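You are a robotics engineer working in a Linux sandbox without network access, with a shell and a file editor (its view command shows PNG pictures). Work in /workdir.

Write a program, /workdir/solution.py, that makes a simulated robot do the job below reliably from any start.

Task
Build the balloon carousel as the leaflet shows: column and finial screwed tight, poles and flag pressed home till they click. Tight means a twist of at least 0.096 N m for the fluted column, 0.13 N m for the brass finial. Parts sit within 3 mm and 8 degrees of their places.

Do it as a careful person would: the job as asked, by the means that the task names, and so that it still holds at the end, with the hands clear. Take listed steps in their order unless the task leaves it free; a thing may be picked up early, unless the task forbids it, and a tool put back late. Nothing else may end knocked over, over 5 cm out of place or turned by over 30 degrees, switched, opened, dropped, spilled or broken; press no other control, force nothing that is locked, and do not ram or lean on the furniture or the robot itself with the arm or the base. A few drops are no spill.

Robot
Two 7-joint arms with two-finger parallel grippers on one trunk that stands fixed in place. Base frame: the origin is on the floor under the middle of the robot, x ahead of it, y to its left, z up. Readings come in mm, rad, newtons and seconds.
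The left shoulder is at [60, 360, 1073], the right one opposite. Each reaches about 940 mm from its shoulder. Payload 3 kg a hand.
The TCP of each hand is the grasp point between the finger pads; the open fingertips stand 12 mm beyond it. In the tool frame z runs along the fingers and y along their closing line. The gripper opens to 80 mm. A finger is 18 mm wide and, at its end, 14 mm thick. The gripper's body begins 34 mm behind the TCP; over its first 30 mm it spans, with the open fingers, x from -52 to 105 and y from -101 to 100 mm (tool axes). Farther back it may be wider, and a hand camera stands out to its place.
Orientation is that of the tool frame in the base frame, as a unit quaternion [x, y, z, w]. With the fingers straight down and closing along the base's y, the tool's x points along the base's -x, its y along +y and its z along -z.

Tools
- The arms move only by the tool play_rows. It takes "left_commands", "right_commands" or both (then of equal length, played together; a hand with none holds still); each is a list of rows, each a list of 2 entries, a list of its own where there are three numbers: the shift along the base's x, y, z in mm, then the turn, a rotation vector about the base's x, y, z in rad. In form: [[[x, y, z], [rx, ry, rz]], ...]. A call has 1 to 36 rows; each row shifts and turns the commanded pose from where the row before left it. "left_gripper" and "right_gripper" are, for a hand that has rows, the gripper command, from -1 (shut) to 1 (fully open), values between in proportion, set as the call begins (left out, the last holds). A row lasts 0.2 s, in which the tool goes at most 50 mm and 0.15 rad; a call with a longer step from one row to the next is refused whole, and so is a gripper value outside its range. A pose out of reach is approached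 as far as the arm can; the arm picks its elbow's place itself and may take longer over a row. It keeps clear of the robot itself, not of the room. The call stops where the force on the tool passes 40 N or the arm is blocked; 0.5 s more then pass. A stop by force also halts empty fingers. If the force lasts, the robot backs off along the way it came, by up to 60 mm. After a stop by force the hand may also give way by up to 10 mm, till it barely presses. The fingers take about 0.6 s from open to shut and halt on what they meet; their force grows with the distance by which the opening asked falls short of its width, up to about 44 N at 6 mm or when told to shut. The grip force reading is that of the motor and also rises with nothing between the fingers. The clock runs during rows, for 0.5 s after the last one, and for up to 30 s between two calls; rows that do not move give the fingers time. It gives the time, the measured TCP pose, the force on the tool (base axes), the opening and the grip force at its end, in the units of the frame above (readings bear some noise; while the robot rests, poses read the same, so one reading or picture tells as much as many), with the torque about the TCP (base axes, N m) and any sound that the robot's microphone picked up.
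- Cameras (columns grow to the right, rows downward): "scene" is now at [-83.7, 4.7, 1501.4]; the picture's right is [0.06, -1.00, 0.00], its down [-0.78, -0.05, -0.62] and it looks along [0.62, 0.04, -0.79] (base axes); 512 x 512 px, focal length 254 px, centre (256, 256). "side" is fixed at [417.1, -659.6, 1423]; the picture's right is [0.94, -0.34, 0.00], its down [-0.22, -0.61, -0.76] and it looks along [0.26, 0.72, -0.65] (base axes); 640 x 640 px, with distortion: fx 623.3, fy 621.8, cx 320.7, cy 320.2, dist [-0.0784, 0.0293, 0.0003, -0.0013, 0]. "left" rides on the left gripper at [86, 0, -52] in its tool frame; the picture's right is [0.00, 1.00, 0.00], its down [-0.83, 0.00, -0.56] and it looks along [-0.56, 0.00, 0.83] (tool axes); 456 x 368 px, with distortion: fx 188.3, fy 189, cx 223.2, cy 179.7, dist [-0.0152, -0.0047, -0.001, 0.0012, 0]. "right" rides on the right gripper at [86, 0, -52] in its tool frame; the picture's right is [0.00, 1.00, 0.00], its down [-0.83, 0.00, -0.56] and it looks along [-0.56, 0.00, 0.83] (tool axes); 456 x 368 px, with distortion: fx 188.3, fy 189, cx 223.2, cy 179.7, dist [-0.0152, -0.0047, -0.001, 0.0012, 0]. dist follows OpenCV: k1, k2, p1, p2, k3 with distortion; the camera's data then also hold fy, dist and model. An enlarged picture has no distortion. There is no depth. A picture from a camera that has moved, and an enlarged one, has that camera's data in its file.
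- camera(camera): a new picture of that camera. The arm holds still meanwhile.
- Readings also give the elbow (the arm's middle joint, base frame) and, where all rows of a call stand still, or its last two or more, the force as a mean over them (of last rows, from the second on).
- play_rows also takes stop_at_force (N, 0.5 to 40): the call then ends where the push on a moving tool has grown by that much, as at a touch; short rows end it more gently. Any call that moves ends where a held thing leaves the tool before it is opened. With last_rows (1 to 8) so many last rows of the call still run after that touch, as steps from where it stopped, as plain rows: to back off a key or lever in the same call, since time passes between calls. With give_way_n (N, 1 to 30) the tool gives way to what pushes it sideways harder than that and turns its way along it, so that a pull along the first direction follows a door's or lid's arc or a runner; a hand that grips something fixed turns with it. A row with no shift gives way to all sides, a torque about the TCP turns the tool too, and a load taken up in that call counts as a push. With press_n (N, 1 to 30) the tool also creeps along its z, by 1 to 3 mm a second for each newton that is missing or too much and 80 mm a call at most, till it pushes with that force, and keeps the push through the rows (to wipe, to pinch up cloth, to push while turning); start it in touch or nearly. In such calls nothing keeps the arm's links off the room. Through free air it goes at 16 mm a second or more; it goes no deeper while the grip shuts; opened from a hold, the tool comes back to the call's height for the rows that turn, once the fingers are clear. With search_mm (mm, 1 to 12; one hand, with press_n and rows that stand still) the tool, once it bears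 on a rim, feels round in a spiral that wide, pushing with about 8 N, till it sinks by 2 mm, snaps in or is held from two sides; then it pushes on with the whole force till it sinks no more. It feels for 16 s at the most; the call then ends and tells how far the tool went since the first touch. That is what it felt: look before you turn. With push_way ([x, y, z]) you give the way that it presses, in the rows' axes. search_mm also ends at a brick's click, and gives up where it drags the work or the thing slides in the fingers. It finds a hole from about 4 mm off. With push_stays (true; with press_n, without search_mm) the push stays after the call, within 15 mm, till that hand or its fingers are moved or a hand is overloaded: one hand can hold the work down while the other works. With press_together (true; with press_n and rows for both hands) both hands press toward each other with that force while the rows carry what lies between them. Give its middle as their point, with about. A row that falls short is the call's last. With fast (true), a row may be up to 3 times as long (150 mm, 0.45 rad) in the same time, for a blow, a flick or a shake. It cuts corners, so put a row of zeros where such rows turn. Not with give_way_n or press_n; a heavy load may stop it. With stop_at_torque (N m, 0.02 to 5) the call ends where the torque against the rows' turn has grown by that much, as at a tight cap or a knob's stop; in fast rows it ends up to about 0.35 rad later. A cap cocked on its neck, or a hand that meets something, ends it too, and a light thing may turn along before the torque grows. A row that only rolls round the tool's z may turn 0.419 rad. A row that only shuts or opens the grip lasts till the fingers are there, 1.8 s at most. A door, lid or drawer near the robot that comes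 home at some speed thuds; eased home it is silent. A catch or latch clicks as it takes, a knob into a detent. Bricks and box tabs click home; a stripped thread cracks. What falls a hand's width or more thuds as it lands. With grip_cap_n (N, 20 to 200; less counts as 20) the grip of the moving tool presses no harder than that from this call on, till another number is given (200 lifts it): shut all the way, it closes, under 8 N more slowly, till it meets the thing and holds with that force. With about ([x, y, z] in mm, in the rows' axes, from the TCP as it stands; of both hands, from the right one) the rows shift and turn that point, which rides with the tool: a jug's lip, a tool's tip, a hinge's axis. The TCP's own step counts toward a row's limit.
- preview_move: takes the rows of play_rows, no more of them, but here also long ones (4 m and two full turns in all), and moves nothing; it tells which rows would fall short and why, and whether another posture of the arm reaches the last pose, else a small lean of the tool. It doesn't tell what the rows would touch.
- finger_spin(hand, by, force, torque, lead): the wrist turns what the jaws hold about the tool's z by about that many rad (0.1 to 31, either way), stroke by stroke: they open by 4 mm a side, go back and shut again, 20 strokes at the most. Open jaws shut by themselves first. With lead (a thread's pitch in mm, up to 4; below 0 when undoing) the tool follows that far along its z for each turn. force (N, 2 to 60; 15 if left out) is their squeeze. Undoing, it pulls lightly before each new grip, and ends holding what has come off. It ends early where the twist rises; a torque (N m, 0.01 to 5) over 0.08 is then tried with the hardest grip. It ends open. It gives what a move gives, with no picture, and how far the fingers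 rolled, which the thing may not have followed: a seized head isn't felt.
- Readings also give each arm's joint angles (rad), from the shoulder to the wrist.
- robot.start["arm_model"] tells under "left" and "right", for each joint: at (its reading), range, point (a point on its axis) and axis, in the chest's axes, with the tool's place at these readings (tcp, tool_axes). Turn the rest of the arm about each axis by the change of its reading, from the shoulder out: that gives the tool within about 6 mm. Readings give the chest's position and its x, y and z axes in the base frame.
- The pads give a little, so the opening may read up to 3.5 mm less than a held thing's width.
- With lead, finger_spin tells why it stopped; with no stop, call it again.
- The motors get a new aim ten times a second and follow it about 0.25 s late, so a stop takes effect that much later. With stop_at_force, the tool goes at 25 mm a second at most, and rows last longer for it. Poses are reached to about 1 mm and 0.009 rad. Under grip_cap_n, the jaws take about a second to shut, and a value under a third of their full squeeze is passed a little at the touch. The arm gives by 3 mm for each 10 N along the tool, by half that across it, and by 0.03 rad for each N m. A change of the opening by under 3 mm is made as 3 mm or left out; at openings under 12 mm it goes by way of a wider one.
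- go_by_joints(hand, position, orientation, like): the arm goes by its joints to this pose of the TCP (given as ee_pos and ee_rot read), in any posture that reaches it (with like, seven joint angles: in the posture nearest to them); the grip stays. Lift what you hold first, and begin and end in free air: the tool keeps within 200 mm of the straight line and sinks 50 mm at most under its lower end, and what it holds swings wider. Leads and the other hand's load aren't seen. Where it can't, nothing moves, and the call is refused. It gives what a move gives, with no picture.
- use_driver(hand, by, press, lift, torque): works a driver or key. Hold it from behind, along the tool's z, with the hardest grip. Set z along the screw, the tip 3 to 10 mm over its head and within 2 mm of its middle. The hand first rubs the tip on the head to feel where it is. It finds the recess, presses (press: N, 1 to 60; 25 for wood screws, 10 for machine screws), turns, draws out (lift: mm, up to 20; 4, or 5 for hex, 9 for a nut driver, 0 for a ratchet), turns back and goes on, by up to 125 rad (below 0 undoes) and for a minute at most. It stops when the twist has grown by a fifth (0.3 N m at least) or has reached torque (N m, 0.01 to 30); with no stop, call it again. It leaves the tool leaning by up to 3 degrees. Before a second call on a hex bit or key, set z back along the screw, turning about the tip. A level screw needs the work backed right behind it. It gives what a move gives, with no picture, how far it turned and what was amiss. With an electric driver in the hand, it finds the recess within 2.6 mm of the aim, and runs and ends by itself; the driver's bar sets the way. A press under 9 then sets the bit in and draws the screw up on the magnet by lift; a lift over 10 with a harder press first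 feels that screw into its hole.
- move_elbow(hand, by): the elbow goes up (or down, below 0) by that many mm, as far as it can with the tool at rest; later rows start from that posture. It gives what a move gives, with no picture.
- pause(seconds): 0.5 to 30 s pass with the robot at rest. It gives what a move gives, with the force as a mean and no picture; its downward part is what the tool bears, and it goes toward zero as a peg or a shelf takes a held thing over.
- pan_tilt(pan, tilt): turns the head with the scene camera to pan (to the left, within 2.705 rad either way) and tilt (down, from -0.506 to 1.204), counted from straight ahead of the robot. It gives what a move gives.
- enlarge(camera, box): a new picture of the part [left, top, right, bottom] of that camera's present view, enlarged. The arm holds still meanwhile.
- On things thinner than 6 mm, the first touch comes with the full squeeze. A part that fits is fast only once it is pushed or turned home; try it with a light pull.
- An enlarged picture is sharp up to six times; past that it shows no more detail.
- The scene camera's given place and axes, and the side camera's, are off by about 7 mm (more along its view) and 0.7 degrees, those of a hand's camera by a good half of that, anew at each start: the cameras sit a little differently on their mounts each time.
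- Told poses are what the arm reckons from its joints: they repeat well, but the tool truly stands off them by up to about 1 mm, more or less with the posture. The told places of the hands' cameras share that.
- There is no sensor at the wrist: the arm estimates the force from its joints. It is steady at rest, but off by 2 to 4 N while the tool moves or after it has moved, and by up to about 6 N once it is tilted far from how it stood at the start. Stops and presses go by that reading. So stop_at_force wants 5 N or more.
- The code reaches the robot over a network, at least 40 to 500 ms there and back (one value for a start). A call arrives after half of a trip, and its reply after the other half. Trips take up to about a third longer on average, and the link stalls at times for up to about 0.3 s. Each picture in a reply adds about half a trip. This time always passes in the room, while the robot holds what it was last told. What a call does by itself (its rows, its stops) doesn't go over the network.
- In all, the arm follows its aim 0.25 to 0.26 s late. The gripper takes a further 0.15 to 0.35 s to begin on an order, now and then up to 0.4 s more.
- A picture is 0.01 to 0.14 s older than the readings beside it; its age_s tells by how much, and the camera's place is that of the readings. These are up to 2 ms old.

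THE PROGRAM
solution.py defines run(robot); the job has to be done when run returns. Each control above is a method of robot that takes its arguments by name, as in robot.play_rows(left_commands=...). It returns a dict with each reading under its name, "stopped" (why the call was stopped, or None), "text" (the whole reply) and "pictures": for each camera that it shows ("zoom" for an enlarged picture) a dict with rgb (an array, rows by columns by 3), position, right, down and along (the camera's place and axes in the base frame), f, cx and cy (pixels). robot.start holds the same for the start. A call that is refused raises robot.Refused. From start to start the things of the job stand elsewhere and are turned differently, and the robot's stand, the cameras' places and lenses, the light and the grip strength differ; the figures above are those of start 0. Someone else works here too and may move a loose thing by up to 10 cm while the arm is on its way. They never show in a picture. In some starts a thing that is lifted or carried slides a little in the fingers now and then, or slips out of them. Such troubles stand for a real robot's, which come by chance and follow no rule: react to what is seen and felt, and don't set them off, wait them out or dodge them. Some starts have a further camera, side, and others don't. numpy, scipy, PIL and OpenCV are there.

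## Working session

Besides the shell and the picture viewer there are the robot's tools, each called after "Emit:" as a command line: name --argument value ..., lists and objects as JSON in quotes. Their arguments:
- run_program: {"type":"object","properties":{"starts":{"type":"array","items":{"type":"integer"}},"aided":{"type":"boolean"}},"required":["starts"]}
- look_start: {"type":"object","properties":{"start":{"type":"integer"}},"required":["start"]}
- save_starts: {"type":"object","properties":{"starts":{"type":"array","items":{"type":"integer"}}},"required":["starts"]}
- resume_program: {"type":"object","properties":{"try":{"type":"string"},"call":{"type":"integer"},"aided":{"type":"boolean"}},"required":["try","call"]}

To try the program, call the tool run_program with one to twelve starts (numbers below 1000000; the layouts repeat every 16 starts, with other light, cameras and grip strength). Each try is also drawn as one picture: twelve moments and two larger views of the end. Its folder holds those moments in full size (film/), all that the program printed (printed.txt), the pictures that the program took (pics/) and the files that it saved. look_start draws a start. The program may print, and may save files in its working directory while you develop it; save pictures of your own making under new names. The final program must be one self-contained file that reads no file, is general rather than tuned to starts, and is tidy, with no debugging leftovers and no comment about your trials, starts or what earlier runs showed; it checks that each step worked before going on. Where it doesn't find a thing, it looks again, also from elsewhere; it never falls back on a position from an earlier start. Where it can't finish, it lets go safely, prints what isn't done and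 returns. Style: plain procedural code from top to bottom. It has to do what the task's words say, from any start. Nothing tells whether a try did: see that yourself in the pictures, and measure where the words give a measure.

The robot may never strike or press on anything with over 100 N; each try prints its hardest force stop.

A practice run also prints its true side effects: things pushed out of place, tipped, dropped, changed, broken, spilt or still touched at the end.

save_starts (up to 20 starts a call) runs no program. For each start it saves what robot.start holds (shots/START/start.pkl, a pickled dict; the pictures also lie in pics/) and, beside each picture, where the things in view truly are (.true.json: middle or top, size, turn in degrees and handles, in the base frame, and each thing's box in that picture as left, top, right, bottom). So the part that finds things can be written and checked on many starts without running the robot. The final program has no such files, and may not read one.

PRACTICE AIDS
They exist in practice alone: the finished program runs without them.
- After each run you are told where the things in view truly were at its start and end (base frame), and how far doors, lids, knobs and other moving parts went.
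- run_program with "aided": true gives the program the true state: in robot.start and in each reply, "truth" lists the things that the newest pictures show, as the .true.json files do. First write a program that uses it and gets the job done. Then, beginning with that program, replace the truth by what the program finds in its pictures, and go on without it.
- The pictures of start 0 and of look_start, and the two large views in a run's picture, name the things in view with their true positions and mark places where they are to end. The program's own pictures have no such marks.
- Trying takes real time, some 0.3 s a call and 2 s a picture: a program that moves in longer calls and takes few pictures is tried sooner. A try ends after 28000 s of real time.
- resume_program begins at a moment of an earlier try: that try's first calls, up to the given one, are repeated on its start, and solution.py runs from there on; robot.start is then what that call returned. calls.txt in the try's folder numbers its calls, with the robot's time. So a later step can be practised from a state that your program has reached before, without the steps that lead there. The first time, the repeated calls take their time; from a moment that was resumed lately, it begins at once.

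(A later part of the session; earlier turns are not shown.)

```bash
cd /workdir && cat src/g_take.py
```

```text
# ---------------------------------------------------------------- planning how to take a part

# the height at which the jaws take a part, its width there, and the height that the fingertips have to stay over
GRIPS = dict(base=(48, 8, 43.5), column=(115, 5.4, 104), pole=(110, 5.8, 31), balloon=(35, 30.4, 2),
             canopy=(32, 23.8, 27.5), finial=(8, 24.8, 2), flag=(12, 13.9, 2))
FALLEN_GRIPS = dict(column=((85, 55, 25), 23.6), pole=((108, 80, 45), 5.8))
SKIM = 1.6  # how close to the table the fingertips come
PUSH_START = 4.5  # how far from a part the fingers come down to push it
SQUEEZE = dict(balloon=25)
PITCHES = np.arange(-4, 5) * 0.2
YAWS = np.arange(24) * np.pi / 12


def floor_of(name):
    """The height of a part's lowest point, or of what it rests on if that seems higher."""
    return lowest(kind_of(name), things[name]) - min(drop_of(name, things[name]), 0)


def tip_depth(pitch):
    """How far under the TCP the fingertips are."""
    return 12 * np.cos(pitch) + 9 * np.abs(np.sin(pitch))


def grasps(name, skews):
    """Poses of the tool from which a part can be taken with level jaws, and what goes with them."""
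    kind, (place, axes) = kind_of(name), things[name]
    *heights, width, clearance = GRIPS[kind]
    if tilt(axes) < 0.2:
        yaws = heading(axes) + np.array([0, np.pi]) if kind == "flag" else YAWS
    else:
        (heights, width), clearance = FALLEN_GRIPS.get(kind, (heights, width)), SKIM
        yaws = np.arctan2(axes[1, 2], axes[0, 2]) + grid([0, np.pi], skews).sum(1)
    yaw, pitch, height = grid(yaws, [0] if kind == "flag" and tilt(axes) < 0.2 else PITCHES, heights).T
    points = place + np.outer(height, axes[:, 2])
    points[:, 2] = np.maximum(points[:, 2], floor_of(name) + clearance + tip_depth(pitch))
    top = balls_at(kind, things[name]) @ [0, 0, 1, 1]
    return dict(tool=(points, about(2, yaw) @ about(1, pitch) @ FINGERS_DOWN), height=height, width=width,
                opening=width + 13, hover=max(38, top.max() - points[:, 2].min() + 33))


def among_pegs(tool, opening):
    """For many poses of the tool, whether a fingertip is down where the pegs of a board may stand."""
    tips = place_points(tool, grid([-9, 9], np.array([-1, 1]) * (opening / 2 + 12), [12]))
    return ((on_map(state["boards"], tips) > 0) & (tips[..., 2] < state["table"] + PEG_TOP)).any(-1)


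def slant_of(held):
    """The angle between a held part's axis and the fingers; zero if it hangs straight from them."""
    return np.arctan2(held[1][..., 0, 2], -held[1][..., 2, 2])


def sight_costs(tool, points):
    """For many poses of the tool, the cost of a poor view of the carousel and of a point on it."""
    top = top_piece()[0]
    eyes, axes = compose(tool, (CAMERA_AT, CAMERA_AXES))
    rim = (things[top][0] + key_of(top) + ring(62, 0, 16) - eyes[:, None]) @ axes
    shown = (np.abs(rim[..., :2]) < rim[..., 2:] * [1.1, 0.9]).all(-1).mean(-1)
    steep = unit(eyes - points)[:, 2] > 0.96
    return np.where(shown < 0.3, np.inf, 2 * (1 - shown) + 1.5 * hidden(eyes, points, {top}) + steep)


def rank_goals(hand, held, opening, goals, skip):
    """For a part held in some way, the posture from which to lower it to each of its goals, and its cost."""
    tool = compose(goals["poses"], invert(held))
    joints, costs = rank_descents(hand, tool, goals["hover"], opening, skip)
    if "entries" in goals:
        costs += sight_costs(raised(tool, goals["hover"][:, None]), goals["entries"])
    return joints, costs + goals["costs"]


def plan_grasp(name, goals, skews):
    """The hand, the grasp and the posture that best suit both taking a part and bringing it to one of its goals."""
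    ways = grasps(name, skews)
    held = compose(invert(ways["tool"]), things[name])
    slants = slant_of(held).round(1)
    best, upright = dict(cost=np.inf), "entries" in goals or name == "base"
    for hand in HANDS:
        joints, costs = rank_descents(hand, ways["tool"], ways["hover"], ways["opening"], [other(hand)])
        costs += whim(costs) + 6 * np.abs(held[1][:, 1, 2]) + 1.5 * among_pegs(ways["tool"], ways["opening"])
        if upright:
            costs += np.where(np.abs(slants) < 1.65, 2 * np.abs(slants) + (slants != 0), np.inf)
        tried = []
        for choice in cheapest(costs, 99):
            hold = (slants[choice], ways["height"][choice]) if upright else choice
            if costs[choice] < best["cost"] and hold not in tried and len(tried) < 16:
                tried.append(hold)
                one = (held[0][choice], held[1][choice])
                cost = costs[choice] + rank_goals(hand, one, ways["opening"], goals, [other(hand), name])[1].min()
                if cost < best["cost"]:
                    best = dict(cost=cost, hand=hand, choice=choice, joints=joints[choice], opening=ways["opening"])
    return best if np.isfinite(best["cost"]) else None


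# ---------------------------------------------------------------- taking a part

def steer(robot, hand, tool, point=np.zeros(3)):
    """Move the tool to a pose, and true up the place of a point that rides with it."""
    aim = tool[0] + tool[1] @ point
    reply = move(robot, hand, tool, step=10)
    for _ in range(3):
        miss = aim - place_points(tool_pose(hand), point[None])[0]
        if reply["stopped"] or np.linalg.norm(miss * [1, 1, 0.4]) < 0.35:
            break
        reply = shift(robot, hand, miss)
    if reply["stopped"]:
        raise Setback(reply["stopped"])


def lower(robot, hand, depth, force=7):
    """Go straight down, ever slower, till the tool is pushed back; tells how much of the depth is left."""
    goal, before, left = tool_pose(hand)[0][2] - depth, np.inf, depth
    for limit in range(force, force + 4):  # the arm's own friction can pass for a touch
        steps = np.linspace(3.5, 1.2, int(np.clip(left / 2.35 + 1, 1, 36)))
        play(robot, hand, [[-step * UP, np.zeros(3)] for step in steps * left / steps.sum()], stop_at_force=limit)
        left = tool_pose(hand)[0][2] - goal
        if left < 1.2 or before - left < 1 or state["reading"][f"{hand}_force"][2] > 0.6 * limit:
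            break
        before = left
    return left


def lift(robot, hand, height):
    reply = shift(robot, hand, height * UP, step=10)
    if reply["stopped"]:
        raise Setback(reply["stopped"])


def descend(robot, hand, name, tool, hover, beyond=0):
    """Bring the fingers straight down by a part; by going some way beyond, they feel for the table."""
    steer(robot, hand, raised(tool, hover))
    if lower(robot, hand, tool_pose(hand)[0][2] - tool[0][2] + beyond) > 3 + beyond:
        raise Setback(f"the fingers met something over the {name}")
    if state["reading"]["stopped"] or beyond:
        lift(robot, hand, 1.5 if state["reading"]["stopped"] else beyond)


def locate(views, name):
    """See whether a loose part is where it is thought to be; tells how far it is from there."""
    kind, before = kind_of(name), things[name]
    mark_sight(views, name)
    pose, sure = settle_pose(views, name, before)
    if sure * min(1.0, float(colour_score(views, name, pose))) ** 0.5 < 0.36:
        pose, sure = search(views, name, before[0] + before[1] @ key_of(kind) + grid(*[np.arange(-30, 31, 3)] * 3))
    if sure < 0.36:
        state["lost_at"] = before[0]
        raise Setback(f"the {name} is not where it was")
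    things[name] = pose
    set_base(things["base"])
    ends = on_axis(0, length_of(kind), 2)
    return np.linalg.norm(place_points(pose, ends) - place_points(before, ends), axis=1).max()


def look_closely(robot, name):
    """Measure a loose part from two sides."""
    middle = things[name][0] + things[name][1][:, 2] * length_of(kind_of(name)) / 2
    hand, views = "left" if middle[1] > 0 else "right", []
    take_turn(robot, hand)
    for bearing, lean in ((-0.8, 0.55), (0.6, 0.35)):
        if aim_camera(robot, hand, middle, 200, bearing * np.sign(middle[1]), lean, name):
            views.append(snap_part(robot, hand, name, things[name], 25))
    if views:
        locate(views, name)


def pick_up(robot, name, goals, skews=(0,)):
    """Take a part, in a way that suits its goals, without lifting it yet; tells whether there is such a way."""
    for _ in range(4):
        plan = plan_grasp(name, goals, skews)
        if not plan:
            return False
        hand, standing = plan["hand"], tilt(things[name][1]) < 0.2
        take_turn(robot, hand)
        grip(robot, hand, plan["opening"])
        if not travel(robot, hand, plan["joints"]):
            state["doubt"] += 1
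        elif (locate([snap_part(robot, hand, name, things[name], 14)], name) < 6
              and standing == (tilt(things[name][1]) < 0.2)):
            break
    else:
        raise Setback(f"the hand does not get over the {name}")
    ways = grasps(name, skews)
    tool, height = tuple(part[plan["choice"]] for part in ways["tool"]), ways["height"][plan["choice"]]
    descend(robot, hand, name, tool, ways["hover"], 0 if standing else 5)
    width = grip(robot, hand, 0, grip_cap_n=SQUEEZE.get(kind_of(name), 200))
    if state["reading"]["stopped"] or not max(1.2, ways["width"] - 6) < width < ways["width"] + 5:
        state["lost_at"] = things[name][0]
        raise Setback(f"the fingers missed the {name}")
    place, axes = compose(invert(tool_pose(hand)), things[name])
    grasped = place + axes[:, 2] * height
    if abs(slant_of((place, axes))) < 0.1:  # the pads' grooves set it straight
        axes = about(2, heading(axes)) @ np.diag([1.0, -1.0, -1.0])
        grasped[0] = 0
    load.update(name=name, hand=hand, pose=(grasped * [1, 0, 1] - axes[:, 2] * height, axes), width=width,
                height=height, opening=ways["opening"], hover=ways["hover"], origin=things[name], failures=0)
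    if name != "base":
        del things[name]
    return True


def load_pose():
    return compose(tool_pose(load["hand"]), load["pose"])


def still_held():
    """Whether a part is still between the jaws; if it has gone, its last place is noted."""
    if load and opening_of(load["hand"]) < max(0.9, load["width"] - 4.5):
        state["lost_at"] = load_pose()[0]
        load.clear()
    return bool(load)


def check_load():
    name = load["name"]
    if not still_held():
        raise Setback(f"the {name} slipped out of the fingers")


def hangs_straight():
    return abs(slant_of(load["pose"])) < 0.03


def fit_load(view, swung):
    """The pose at which a view best shows the held part, which may have slid or swung; and how sure that is."""
    name, kind, frame = load["name"], kind_of(load["name"]), view["tool"][1]
    reach, swings = (25, np.arange(-4, 5) * 0.08) if swung else (10, [0])
    skews, give = (swings, 0.1) if kind == "balloon" else ([0], 0.03)  # only a round thing sits askew between the pads
    if hangs_straight() and not swung:
        ways, spread = frame.T[1:] * [[0.15], [1]], [0.4, 0.5, 3, 0.02, 0.03, 0.05]
    else:
        ways, spread = (frame @ CAMERA_AXES).T[:2] * [[0.3], [0.6]], [2, 0.5, 2, give, 0.1, give]
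    turns = turn(grid(swings, skews) @ [LEVEL[1], np.cross(LEVEL[1], load["pose"][1][:, 2])])
    poses = [compose(view["tool"], compose((np.zeros(3), axes), load["pose"])) for axes in turns]
    moved = sorted((slide([view], kind, pose, [name], ways, reach) for pose in poses), key=surety)[-3:]
    kept = (poses[len(poses) // 2], [*spread[:4], 0.025, spread[5]])  # a swing toward the camera hardly shows
    found = [fit([view], kind, pose, [name], leeway, frame, load["height"], (3, 2.5, 2, 1.5, 1, 0.6, 0.4))
             for pose, leeway in (kept, *((pose, spread) for pose, _ in moved))]
    return max((found[0][0], found[0][1] + 0.02), *found[1:], key=surety)


def look_at_load(robot):
    """Measure how the part sits in the fingers."""
    for margin, enough in ((10, 0.48), (25, 0.33)):
        check_load()
        view = snap_part(robot, load["hand"], load["name"], load_pose(), margin)
        pose, sure = fit_load(view, False)
        if sure < 0.66 or not hangs_straight():
            pose, sure = max((pose, sure + 0.08), fit_load(view, True), key=surety)
        if sure > enough:
            load["pose"] = compose(invert(view["tool"]), pose)
            return
        grip(robot, load["hand"], 0)
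    check_load()
    raise Setback(f"the {load['name']} does not sit well in the fingers")


def carry(robot, goals):
    """Bring the held part over the handiest of its goals; tells which that is, or None if none can be reached."""
    joints, costs = rank_goals(load["hand"], load["pose"], load["opening"], goals, [])
    costs += whim(costs)
    choice = next((choice for choice in cheapest(costs, 8) if travel(robot, load["hand"], joints[choice])), None)
    check_load()
    return choice


def release(robot):
    """Open the jaws and draw the hand up and away."""
    hand, opening, hover = load["hand"], load["opening"], load["hover"]
    load.clear()
    grip(robot, hand, opening)
    lift(robot, hand, hover)


def free_spots(around, reach, room, skip):
    """Places on the bare table round a point, and what it costs that they have less room than wished."""
    spots = np.r_[around[:2], state["table"]] + grid(*[np.arange(-reach, reach + 1, 10)] * 2, [0])
    taken = (state["heights"] > 0) | (MAP_X[:, None] < state["front"]) | (MAP_X[:, None] > state["back"] - 40)
    edge = on_map(ndimage.distance_transform_edt(~taken & (MAP_Y < state["wall"] - 60)) * CELL, spots)
    balls = known_balls(skip)
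    gap = (cdist(spots[:, :2], balls[:, :2]) - balls[:, 3]).min(1)
    return spots, np.minimum(edge, gap), np.maximum(room - gap, 0) / 15


def far_apart(spots, costs, count, distance):
    """The cheapest few spots that lie some way from each other."""
    picks = []
    for choice in cheapest(costs, 600):
        if len(picks) < count and all(np.linalg.norm(spots[choice] - spots[pick]) > distance for pick in picks):
            picks.append(choice)
    return picks


def spare_goals(name, pose):
    """Free places near the robot where a part can be laid as it lies, with its top toward the robot."""
    kind, wish = kind_of(name), np.array([630, 0.6 * pose[0][1], state["table"]])
    spots, gap, costs = free_spots(wish, 200, 130, [name])
    need = 20 + max(length_of(kind) / 2, radius_of(kind))
    costs += np.linalg.norm(spots - wish, axis=1) / 80 + np.maximum(need - gap, 0)
    spot, swing = grid(far_apart(spots, costs, 4, 50), YAWS[::2]).T
    spot, axes = spot.astype(int), about(2, swing) @ pose[1]
    places = spots[spot] - axes[:, :, 2] * [1, 1, 0] * length_of(kind) / 2
    places[:, 2] += pose[0][2] - lowest(kind, pose) + 5
    return dict(poses=(places, axes), hover=30, costs=costs[spot] + 4 * axes[:, 0, 2])


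def lay_down(robot, *choices):
    """Put the held part down at the first set of goals that can be reached, or else where it is."""
    for goals in choices:
        if carry(robot, goals) is not None:
            break
    lower(robot, load["hand"], lowest(kind_of(load["name"]), load_pose()) - state["table"] + 1, 6)
    things[load["name"]] = load_pose()
    state["lost_at"] = load_pose()[0]
    release(robot)


def put_back(robot):
    """Put the held part where it came from, or else on a free place."""
    place, axes = raised(load["origin"], 4)
    origin = dict(poses=(place[None], axes[None]), hover=25, costs=0)
    lay_down(robot, origin, spare_goals(load["name"], load["origin"]))


def push_ways(name, end):
    """The point at which to push a whole part (end 0), its foot (-1) or its top (1); free ways for it, and costs."""
    kind = kind_of(name)
    balls, follow = balls_at(kind, things[name]), 1 + end * (2 * BALLS[kind][:, 2] / length_of(kind) - 1)
    weights = balls[:, 3] ** 3 * follow ** 8
    point, follow = np.average(balls[:, :3], 0, weights), follow / np.average(follow, 0, weights)
    spots, gap, costs = free_spots(point, 70, 130, [name])
    ways = (spots - point) * [1, 1, 0]
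    moves, lengths = np.pad(ways, [(0, 0), (0, 1)])[:, None] * follow[:, None], np.linalg.norm(ways, axis=1)
    others = obstacles("left", point, 220, [name, "right"])
    room = [ball_gap(balls + share * moves, others) for share in np.arange(9) / 8]
    usable = (np.min(room, 0) > min(room[0][0] - 1.5, 3)) & (lengths > 25) & (lengths < 76) & (gap > 8)
    if end:
        usable &= np.abs(ways @ things[name][1][:, 2]) < 0.6 * lengths
    costs += np.maximum(45 - gap, 0) / 5 + np.linalg.norm(spots[:, :2] - [630, 0.6 * point[1]], axis=1) / 80
    return point, ways[usable], costs[usable]


def plan_pushes(name, point, ways, costs):
    """Poses of shut fingers, drawn at random, from which to push a part one of some ways; those ways, and costs."""
    balls, dice, count = balls_at(kind_of(name), things[name]), state["dice"], 6000
    picks = dice.integers(len(ways), size=count)
    skew, aside, pitch = dice.uniform([-0.5, -9, -1], [0.5, 9, 1], (count, 3)).T
    ways, ahead = ways[picks], unit(ways[picks])
    yaw = np.arctan2(ahead[:, 1], ahead[:, 0]) + skew + dice.integers(4, size=count) * np.pi / 2
    axes = about(2, yaw) @ about(1, pitch) @ FINGERS_DOWN
    places = point - (length_of(kind_of(name)) + 40) * ahead + aside[:, None] * np.cross(UP, ahead) - 12 * axes[..., 2]
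    places[:, 2] = floor_of(name) + SKIM + tip_depth(pitch)
    for _ in range(8):
        places += (box_gap((places, axes), 0, balls)[:, None] - PUSH_START) * ahead
    glance = box_gap((places + PUSH_START * ahead, axes), 0, balls)  # what is left of the gap where it is met aslant
    costs = costs[picks] + np.where(glance < 1.7, glance, np.inf) + 2 * np.abs(skew) + np.abs(aside) / 4 + np.abs(pitch)
    for share in np.arange(9) / 8:
        good = np.flatnonzero(np.isfinite(costs))
        if len(good):
            tool = (places[good] + share * (ways + PUSH_START * ahead)[good], axes[good])
            costs[good[hand_gap("left", tool, 0, ["right", name]) < 3]] = np.inf
    picks = cheapest(costs, 1200)
    return (places[picks], axes[picks]), ways[picks], costs[picks]


def push(robot, name, end):
    """Push a part or one of its ends out into the open; tells whether there is a way to."""
    (point, ways, costs), hover, plans = push_ways(name, end), grasps(name, (0,))["hover"], []
    if len(ways):
        (places, axes), ways, costs = plan_pushes(name, point, ways, costs)
    strokes = ways + PUSH_START * unit(ways)
    for hand in HANDS if len(ways) else ():
        joints, start = rank_descents(hand, (places, axes), hover, 0, [other(hand)])
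        total = costs + start + rank_descents(hand, (places + strokes, axes), hover, 0, [other(hand), name])[1]
        plans += [(total[choice], hand, choice, joints[choice]) for choice in cheapest(total, 3)]
    for _, hand, choice, joints in sorted(plans, key=lambda plan: plan[0]):
        take_turn(robot, hand)
        grip(robot, hand, 0)
        if travel(robot, hand, joints):
            descend(robot, hand, name, (places[choice], axes[choice]), hover, 5)
            shift(robot, hand, strokes[choice], step=5, stop_at_force=14)
            shift(robot, hand, -5 * unit(strokes[choice]))
            lift(robot, hand, hover)
            foot, axes = things[name]
            lever = point - foot - (end < 0) * length_of(kind_of(name)) * axes[:, 2]
            swing = about(2, abs(end) * np.arctan2(np.cross(lever, ways[choice])[2], lever @ (lever + ways[choice])))
            things[name] = (point + ways[choice] + swing @ (foot - point), swing @ axes)
            return True
    return False


def push_out(robot, name):
    """Push a part that the jaws don't get round, a long one by an end if need be; tells whether there is a way to."""
    long = length_of(kind_of(name)) > 100 and tilt(things[name][1]) > 1
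    return any(push(robot, name, end) for end in ((0, -1, 1) if long else (0,)))
```

```bash
cd /workdir && cat src/h_build.py src/i_finish.py
```

```text
# ---------------------------------------------------------------- putting the parts on

# a part's seat over the base's foot; and over that seat, the height at which it meets its place and one that it
# only gets under when it has gone in
FITS = dict(column=(42, 12, 8), pole=(31, 11, 7), balloon=(60, 93, 85), canopy=(134, 47, 3), finial=(172, 9, 7.8),
            flag=(193, 8, 6))
QUARTERS = dict(red=0, yellow=1, green=2, blue=3)  # counter-clockwise, seen from above
PENNANT_QUARTERS = 1.5
LOW_PARTS = (*BALLOONS, "canopy", "finial", "flag")
NUDGES = ((0, 0), (0, 0), (-1.8, 0), (1.8, 0), (-3.4, 0), (0, 1.5), (0, -1.5), (3, 0))  # toward the camera, and across


def out_of_reach(names, place, finished):
    """Which of some parts the hands would not get at if the base, or the finished carousel, stood at a place."""
    known, axes, blocked = dict(things), things["base"][1], []
    for name in ("column", *POLES):
        things.pop(name, None)
    things["base"] = (place, axes)
    for kind in ("column", "pole", "balloon", "canopy") if finished else ():
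        for number, seat in enumerate(SOCKETS if kind in ("pole", "balloon") else np.zeros((1, 3))):
            things[f"{kind} to come {number}"] = (place + axes @ seat + FITS[kind][0] * UP, axes)
    for name in names:
        if name in things and np.linalg.norm(things[name][0] - place) < 400:
            ways = grasps(name, (0,))
            if not any(np.isfinite(rank_descents(hand, ways["tool"], ways["hover"], ways["opening"], [other(hand)])[1])
                       .sum() > 1 for hand in HANDS):
                blocked.append(name)
    things.clear()
    things.update(known)
    return blocked


def hindrance(place):
    """What it costs that the carousel, at a place, would be in the way of taking the other parts."""
    blocked = out_of_reach(LOW_PARTS, place, True)
    return 1.5 * len(blocked) + 10 * len(out_of_reach(blocked, place, False))


def bring_base_near(robot):
    """Slide the base by its stud to where both hands reach it and have room, unless it stands there."""
    place, axes = things["base"]
    spots, gap, costs = free_spots(place, 200, 115, ["base"])
    shoulders = np.array([arms[hand]["point"][0, :2] for hand in HANDS])
    way = np.linalg.norm((spots - place)[:, :2], axis=1)
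    costs += np.maximum(cdist(spots[:, :2], shoulders).max(1) - 745, 0) / 10 + way / 100 + 1.5 * (way > 5)
    costs += np.maximum(np.abs(spots[:, 1]) - 90, 0) / 25
    side = round(len(spots) ** 0.5)
    steps = (side // 2 + np.multiply.outer(np.linspace(0, 1, 20), (spots - place)[:, :2] / 10)).transpose(2, 0, 1)
    narrowest = ndimage.map_coordinates(gap.reshape(side, side), steps, order=1, mode="nearest").min(0)
    costs[(way > 5) & ((narrowest < min(76, gap[way.argmin()] - 2)) | (gap < 76))] = np.inf
    best = min(far_apart(spots, costs, 8, 35), key=lambda pick: costs[pick] + hindrance(spots[pick]))
    goals = dict(poses=(spots[best][None], axes[None]), hover=38, costs=0)
    if way[best] > 5 and pick_up(robot, "base", goals):
        hand, way = load["hand"], (spots[best] - things["base"][0]) * [1, 1, 0]
        shift(robot, hand, 2.5 * UP)
        shift(robot, hand, way, step=6, stop_at_force=22)
        shift(robot, hand, -2.5 * UP)
        set_base((np.r_[load_pose()[0][:2], state["table"]], things["base"][1]))
        release(robot)
        if not look_at_base(robot, hand):
            raise Setback("the base did not come along")


def quarter_of(name):
    """Which of the base's four sockets a fitted pole or balloon is at."""
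    return round(np.arctan2(seats[name][0][1], seats[name][0][0]) / (np.pi / 2)) % 4


def pennant_heading():
    return heading(things["base"][1]) + (quarter_of("balloon red") + PENNANT_QUARTERS) * np.pi / 2


def seat_goals(name):
    """The poses at which a part may be let go on the carousel."""
    kind = kind_of(name)
    seat, entry, _ = FITS[kind]
    places = [np.zeros(3)]
    if kind == "pole":
        places = np.delete(SOCKETS, [quarter_of(pole) for pole in POLES if pole in seats], 0)
    elif kind == "balloon":
        places = SOCKETS
        if "balloon red" in seats:
            places = [SOCKETS[(quarter_of("balloon red") + QUARTERS[name.split()[1]]) % 4]]
    heights = {"balloon": [28, 42, 58, 75], "flag": [2]}.get(kind, [0])
    which, yaw, height = grid(range(len(places)), YAWS[::6] if kind == "canopy" else YAWS, heights).T
    places = np.array(places)[which.astype(int)] + seat * UP
    poses = compose(things["base"], (places + np.outer(height, UP), about(2, yaw)))
    costs = height / 25
    if kind == "pole":
        costs += (poses[0][:, 0].max() - poses[0][:, 0]) / 50  # the far sockets are the harder ones to come back to
    elif kind == "flag":
        costs += 0.3 * np.abs(wrap(heading(poses[1]) - pennant_heading()))
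    return dict(poses=poses, hover=entry + (40 if kind == "flag" else 16) - height, costs=costs, seats=places,
                heights=height, entries=place_points(things["base"], places + entry * UP))


def look_at_base(robot, hand):
    """Measure the base, or the canopy on it, from where a hand is; tells whether it shows."""
    name, seat = top_piece()
    pose = compose((np.r_[things["base"][0][:2], state["table"]], things["base"][1]), seat)
    view, found = snap(robot, hand, pose[0] + key_of(name) + ring(60, 0, 8), 14), []
    for reach in (5, 16):
        place = compose(slide([view], name, pose, [name], LEVEL[:2], reach)[0], invert(seat))[0]
        found.append(fit_carousel([view], place, 0.6))
        if surety(found[-1]) > 0.5:
            break
    base, sure = max(found, key=surety)
    if sure > 0.33:
        set_base(base)
    return sure > 0.33


def look_at_tip(robot, hand, name):
    """Measure the top end of a fitted part; where it doesn't show well, it is taken to stand straight on its seat."""
    kind = kind_of(name)
    tip = UP * length_of(kind)
    view = snap(robot, hand, place_points(things[name], np.array([tip, tip - 20 * UP])), 14)
    pose = slide([view], kind, things[name], [name], LEVEL[:2], 2)[0]
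    pose, sure = fit([view], kind, pose, [name], [1.5, 1.5, 0.4, 0.003, 0.003, 0.01], reaches=(1.5, 1, 0.6, 0.4))
    thought, seen = (place_points(at, tip[None])[0] for at in (things[name], pose))
    return seen if sure > 0.55 and np.linalg.norm((seen - thought)[:2]) < 1.6 else thought


def look_at_seat(robot, seat):
    """Measure where the held part has to go."""
    hand, name = load["hand"], load["name"]
    things[name] = load_pose()
    try:
        if not look_at_base(robot, hand):
            raise Setback("the base is not where it was")
        place = place_points(things["base"], seat[None])[0]
        post = {"finial": "column", "flag": "finial"}.get(name)
        if kind_of(name) == "balloon":
            post = min(POLES, key=lambda pole: np.linalg.norm(seats[pole][0] - seat))
        if post:
            place[:2] = look_at_tip(robot, hand, post)[:2]
        return place
    finally:
        del things[name]


def height_of(name):
    """How far over its seat a fitted part is."""
    return seats[name][0][2] - FITS[kind_of(name)][0]


def set_seat(name, height, axes=None):
    """Note how far over its seat a fitted part is, and how it is turned."""
    axes = seats[name][1] if axes is None else things["base"][1].T @ about(2, heading(axes))
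    seats[name] = (np.r_[seats[name][0][:2], FITS[kind_of(name)][0] + max(height, 0)], axes)
    set_base(things["base"])


def gauge(robot, hand, name):
    """Measure a fitted part from where a hand is; tells whether it is seen to be in its place."""
    kind = kind_of(name)
    eye = compose(tool_pose(hand), (CAMERA_AT, CAMERA_AXES))[0]
    if unit(eye - things[name][0] - length_of(kind) * UP)[2] > 0.95 or not look_at_base(robot, hand):
        return False
    view = snap_part(robot, hand, name, things[name], 12)
    pose = slide([view], kind, things[name], [name], np.array([UP, 0.2 * view["tool"][1][:, 1]]), 7)[0]
    pose, sure = fit([view], kind, pose, [name], [0.4, 0.4, 4, 0.02, 0.02, 0.3 if kind == "flag" else 0.01], pivot=0)
    height = pose[0][2] - things["base"][0][2] - FITS[kind][0]
    if sure > 0.33 and -2.5 < height < (2.5 if kind in ("balloon", "canopy") else FITS[kind][2]):
        set_seat(name, height, pose[1])
        return True
    return False


def inspect(robot, hand, name, from_here=True):
    """See that a part is in its place, from where the hand is or else from other sides."""
    middle = things[name][0] + length_of(kind_of(name)) / 2 * UP
    inward = things["base"][0] - things[name][0] - 10 * toward_shoulder(hand, middle)
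    bearing = np.arctan2(inward[1], inward[0])
    if from_here and gauge(robot, hand, name):
        return
    for swing in (0, -1.1, 1.1):
        if aim_camera(robot, hand, middle, 210, bearing + swing, 0.85, name) and gauge(robot, hand, name):
            return
    state.update(lost_at=middle, doubted=name)
    raise Setback(f"the {name} is not seen in its place")


def press(robot, hand):
    """Push down on what the jaws hold, harder and harder, till it clicks."""
    way = unit(0.18 * toward_shoulder(hand, tool_pose(hand)[0]) - UP)  # an arm under load creeps outward
    for force in (12, 17, 22, 28):
        if not state["clicked"]:
            play(robot, hand, [STILL] * 9, press_n=force, push_way=way.tolist())


def hold_over(robot, place, height):
    """Hold the part upright at a height over a place, with the canopy's eyelets over the poles."""
    axes = load_pose()[1]
    axes = turn(np.cross(axes[:, 2], UP)) @ axes
    if load["name"] == "canopy":
        axes = about(2, wrap(heading(things["base"][1]) - heading(axes), np.pi / 2)) @ axes
    steer(robot, load["hand"], compose((place + height * UP, axes), invert(load["pose"])), load["pose"][0])


def put_on(robot, name):
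    """Bring the held part to the carousel and lower it into its place; if it meets the rim, try a little aside."""
    hand, kind = load["hand"], kind_of(name)
    _, entry, inside = FITS[kind]
    take_turn(robot, hand)
    goals = seat_goals(name)
    choice = carry(robot, goals)
    if choice is None:
        raise Setback(f"there is no way to bring the {name} to its place")
    seat, stop, hover = goals["seats"][choice], goals["heights"][choice], goals["hover"][choice]
    state["clicked"], inside = False, min(inside, stop + 10)
    across = tool_pose(hand)[1][:, 1] * [1, 1, 0]
    for nudge in np.array(NUDGES) @ [np.cross(UP, across), across]:
        for _ in range(3):
            look_at_load(robot)
            place, pose = look_at_seat(robot, seat), load_pose()
            if np.linalg.norm((pose[0] - place)[:2]) < 2.5 and tilt(pose[1]) < 0.04:
                break
            hold_over(robot, place, stop + hover)
        hold_over(robot, place + nudge, entry + 4)
        lower(robot, hand, load_pose()[0][2] - place[2] - stop + 1.5 * (stop < 10), 6)
        check_load()
        if kind in ("column", "pole") and load_pose()[0][2] - place[2] < inside:
            look_at_load(robot)  # it may have been pushed up between the pads
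        if load_pose()[0][2] - place[2] < inside:
            if kind == "pole":
                press(robot, hand)
            seats[name] = (seat, LEVEL)
            set_seat(name, 0 if kind == "balloon" else load_pose()[0][2] - place[2], load_pose()[1])
            load["hover"] = max(25, length_of(kind) - load["height"] + 26, entry - stop + 5)
            if kind == "flag":
                load["opening"] = 2 * PENNANT[1, 0] + 10
            return release(robot)
        lift(robot, hand, place[2] + stop + hover - load_pose()[0][2])
    raise Setback(f"the {name} does not go in")


def shift_aside(robot, name):
    """Lay a loose part where it is handier; tells whether there is a way to."""
    skews = np.arange(-3, 5) * 0.4 if kind_of(name) == "balloon" else np.arange(-2, 3) * 0.4
    if not pick_up(robot, name, spare_goals(name, things[name]), skews):
        return False
    lift(robot, load["hand"], load["hover"])
    lay_down(robot, spare_goals(name, load["origin"]))
    return True


def clear_the_way(robot):
    """Bring out the parts that the hands would not get at behind the finished carousel."""
    for name in out_of_reach(LOW_PARTS, things["base"][0], True):
        shift_aside(robot, name)


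def make_room(robot, name):
    """Lay aside the nearest of the loose parts that hem one in; tells whether there is one to lay aside."""
    centres = {near: balls_at(kind_of(near), pose)[:, :2] for near, pose in things.items() if near not in seats}
    gaps = {near: cdist(centres[near], centres[name]).min() for near in LOW_PARTS if near in centres and near != name}
    return any(shift_aside(robot, near) for near in sorted(gaps, key=gaps.get) if gaps[near] < 85)


def fetch(robot, name):
    """Take a part so that it can go on the carousel; one that lies badly for that is first laid better."""
    if name not in things:
        raise Setback(f"the {name} is not to be seen")
    for attempt in range(4):
        if attempt or tilt(things[name][1]) > 0.2:
            look_closely(robot, name)
        if pick_up(robot, name, seat_goals(name)):
            return lift(robot, load["hand"], load["hover"])
        if not (shift_aside(robot, name) or make_room(robot, name) or push_out(robot, name)):
            break
    raise Setback(f"there is no way to take the {name}")


# ---------------------------------------------------------------- making the parts fast

THREADS = dict(column=(1.25, 18.5, 0.096), finial=(1.0, 37.5, 0.13))  # pitch, turn that runs it down, twist asked for
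STROKE, STROKES = 0.2, 12
UPRIGHT_GRIPS = dict(column=(105.3, 24.6), pole=(105, 5.8), finial=(14.5, 24.8), flag=(14.5, 13.9))


def come_down_on(robot, name, yaws=YAWS, swing=0.0):
    """Bring open jaws straight down round a fitted part, ready to turn by some angle; tells which hand it is."""
    height, width = UPRIGHT_GRIPS[kind_of(name)]
    hover, ways = length_of(kind_of(name)) - height + 26, []
    places, axes = np.tile(things[name][0] + height * UP, (len(yaws), 1)), about(2, yaws) @ FINGERS_DOWN
    for hand in HANDS:
        joints, costs = rank_descents(hand, (places, axes), hover, width + 13, [name, other(hand)])
        costs += (np.abs(joints[:, 6] - sense_of(hand) * swing / 2 - arms[hand]["range"][6].mean()) / 2) ** 4
        costs += np.linalg.norm(tool_pose(hand)[0] - places[0]) / 200 + whim(costs)
        ways += [(costs[choice], hand, choice, joints[choice]) for choice in cheapest(costs, 3)]
    for _, hand, choice, joints in sorted(ways, key=lambda way: way[0]):
        take_turn(robot, hand)
        grip(robot, hand, width + 13)
        arrived = travel(robot, hand, joints)
        if arrived and not gauge(robot, hand, name):
            inspect(robot, hand, name)
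            arrived = travel(robot, hand, joints)
        if arrived:
            tool = (np.r_[look_at_tip(robot, hand, name)[:2], things[name][0][2] + height], axes[choice])
            steer(robot, hand, raised(tool, hover))
            if lower(robot, hand, hover) > 3:
                raise Setback(f"the fingers met something over the {name}")
            steer(robot, hand, tool)
            return hand
    raise Setback(f"the hand does not get over the {name}")


def come_away(robot, hand, name):
    """Open the jaws round a fitted part, draw the hand up and look at the part."""
    height, width = UPRIGHT_GRIPS[kind_of(name)]
    grip(robot, hand, width + 13)
    lift(robot, hand, length_of(kind_of(name)) - height + 26)
    inspect(robot, hand, name)


def run_down(robot, hand, name):
    """Spin the part between the jaws down its thread till the twist rises."""
    lead, turns, _ = THREADS[name]
    (place, axes), wrist, height, total = tool_pose(hand), joints_of(hand)[6], height_of(name), 0.0
    for _ in range(8):
        text = note(robot.finger_spin(hand=hand, by=13, force=20, torque=0.1, lead=lead))["text"]
        total += sum(map(float, re.findall(r"fingers rolled: *(-?[\d.]*\d)", text)))
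        shift(robot, hand, np.zeros(3), sense_of(hand) * (joints_of(hand)[6] - wrist) * UP)
        sunk = min(total * lead / (2 * np.pi), height)
        set_seat(name, height - sunk)
        steer(robot, hand, (place - sunk * UP, axes))
        if "rose to the torque" in text or total > turns + 12:
            break


def tighten(robot, hand, name):
    """Turn the part on in short strokes with the hardest grip; tells a twist that it took in three of them.

    The twist is the drop of the torque's reading as the jaws open, which leaves out the arm's own friction.
    The jaws slip before a thread comes to harm.
    """
    twists, width = [0.0] * 3, UPRIGHT_GRIPS[name][1]
    for _ in range(STROKES):
        if grip(robot, hand, 0, grip_cap_n=200) < width - 5 or state["reading"]["stopped"]:
            break
        strained = shift(robot, hand, np.zeros(3), -STROKE * UP)[f"{hand}_ft_torque"][2]
        grip(robot, hand, width + 8)
        twists = sorted([*twists, strained - state["reading"][f"{hand}_ft_torque"][2]])[1:]
        if twists[0] > 1.55 * THREADS[name][2]:
            break
    return twists[0]


def screw_tight(robot, name):
    """Screw a part down and tight, with some twist to spare."""
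    twist = 0.0
    for spare in (1.3, 1.2, 1.1, 1.0):
        hand = come_down_on(robot, name, swing=-STROKE * STROKES)
        run_down(robot, hand, name)
        twist = max(twist, tighten(robot, hand, name))
        come_away(robot, hand, name)
        if height_of(name) > 2.2:
            inspect(robot, hand, name, from_here=False)
        if height_of(name) > 2.2:
            twist = 0.0
        if twist > spare * THREADS[name][2]:
            return
    raise Setback(f"the {name} does not get tight")


def press_home(robot, name):
    """Press a pole or the flag down till it clicks; the flag's pennant is first turned the way the leaflet shows."""
    def swing():
        return np.clip(wrap(pennant_heading() - heading(things[name][1])), -1.6, 1.6) if name == "flag" else 0.0

    presses = 0
    for _ in range(7):
        if state["clicked"] or (presses > 1 and height_of(name) < 1):
            return
        yaws = heading(things[name][1]) + np.array([0, np.pi]) if name == "flag" else YAWS
        hand = come_down_on(robot, name, yaws, swing())
        grip(robot, hand, 0, grip_cap_n=200)
        angle, before = swing(), tool_pose(hand)[1]
        shift(robot, hand, np.zeros(3), angle * UP)
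        set_seat(name, height_of(name), tool_pose(hand)[1] @ before.T @ things[name][1])
        if abs(angle) < 0.3:
            press(robot, hand)
            presses += 1
        come_away(robot, hand, name)
    if not state["clicked"]:
        raise Setback(f"the {name} does not click")


# ---------------------------------------------------------------- the job

STEPS = ("column", *POLES, *BALLOONS, "canopy", "finial", "flag")
PATIENCE = 8  # how often one step may go wrong


def fit_part(robot, name):
    """Do one step of the leaflet, from wherever it was left."""
    kind = kind_of(name)
    if name in seats:
        hand = "left" if things[name][0][1] > 0 else "right"
        take_turn(robot, hand)
    else:
        if not load:
            fetch(robot, name)
        hand = load["hand"]
        put_on(robot, name)
    inspect(robot, hand, name)
    if kind in THREADS:
        screw_tight(robot, name)
    elif kind in ("pole", "flag"):
        press_home(robot, name)
    set_seat(name, 0)


def back_off(robot):
    """Get the hands up from the work. A part is put back if it is held out of turn or has failed to go on twice."""
    note(robot.pause(seconds=1))
    if load:
        grip(robot, load["hand"], 0)
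        load["failures"] += 1
    if load.get("name") == "base":
        load.clear()
    still_held()
    for hand in HANDS:
        if tool_pose(hand)[0][2] - state["table"] < 260:
            if not holds(hand):
                grip(robot, hand, min(80, opening_of(hand) + 13))
            shift(robot, hand, 45 * UP, step=10)
    if still_held() and (load["failures"] > 1 or load["name"] != state["step"]):
        put_back(robot)


def finish(robot):
    """Put back what is still held and draw both arms back."""
    if still_held():
        put_back(robot)
    for hand in HANDS:
        park(robot, hand)


def run(robot):
    begin(robot)
    todo, attempt, failures = list(STEPS), 0, 0
    while todo and failures < PATIENCE:
        try:
            if attempt:
                back_off(robot)
            take_stock(robot, attempt)
            if not seats and not load:
                bring_base_near(robot)
                clear_the_way(robot)
            while todo:
                state["step"] = todo[0]
                fit_part(robot, todo[0])
                todo.pop(0)
                failures, state["doubt"] = 0, 0.0
        except Exception as trouble:
            print(f"Looking again: {trouble}.")
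            attempt, failures = attempt + 1, failures + 1
            state["doubt"] += 0.7
    for step in (back_off, finish) if todo else (finish,):
        try:
            step(robot)
        except Exception as trouble:
            print(f"While drawing back: {trouble}.")
    print("Not done: " + ", ".join(todo) if todo else "The carousel is built.")
```

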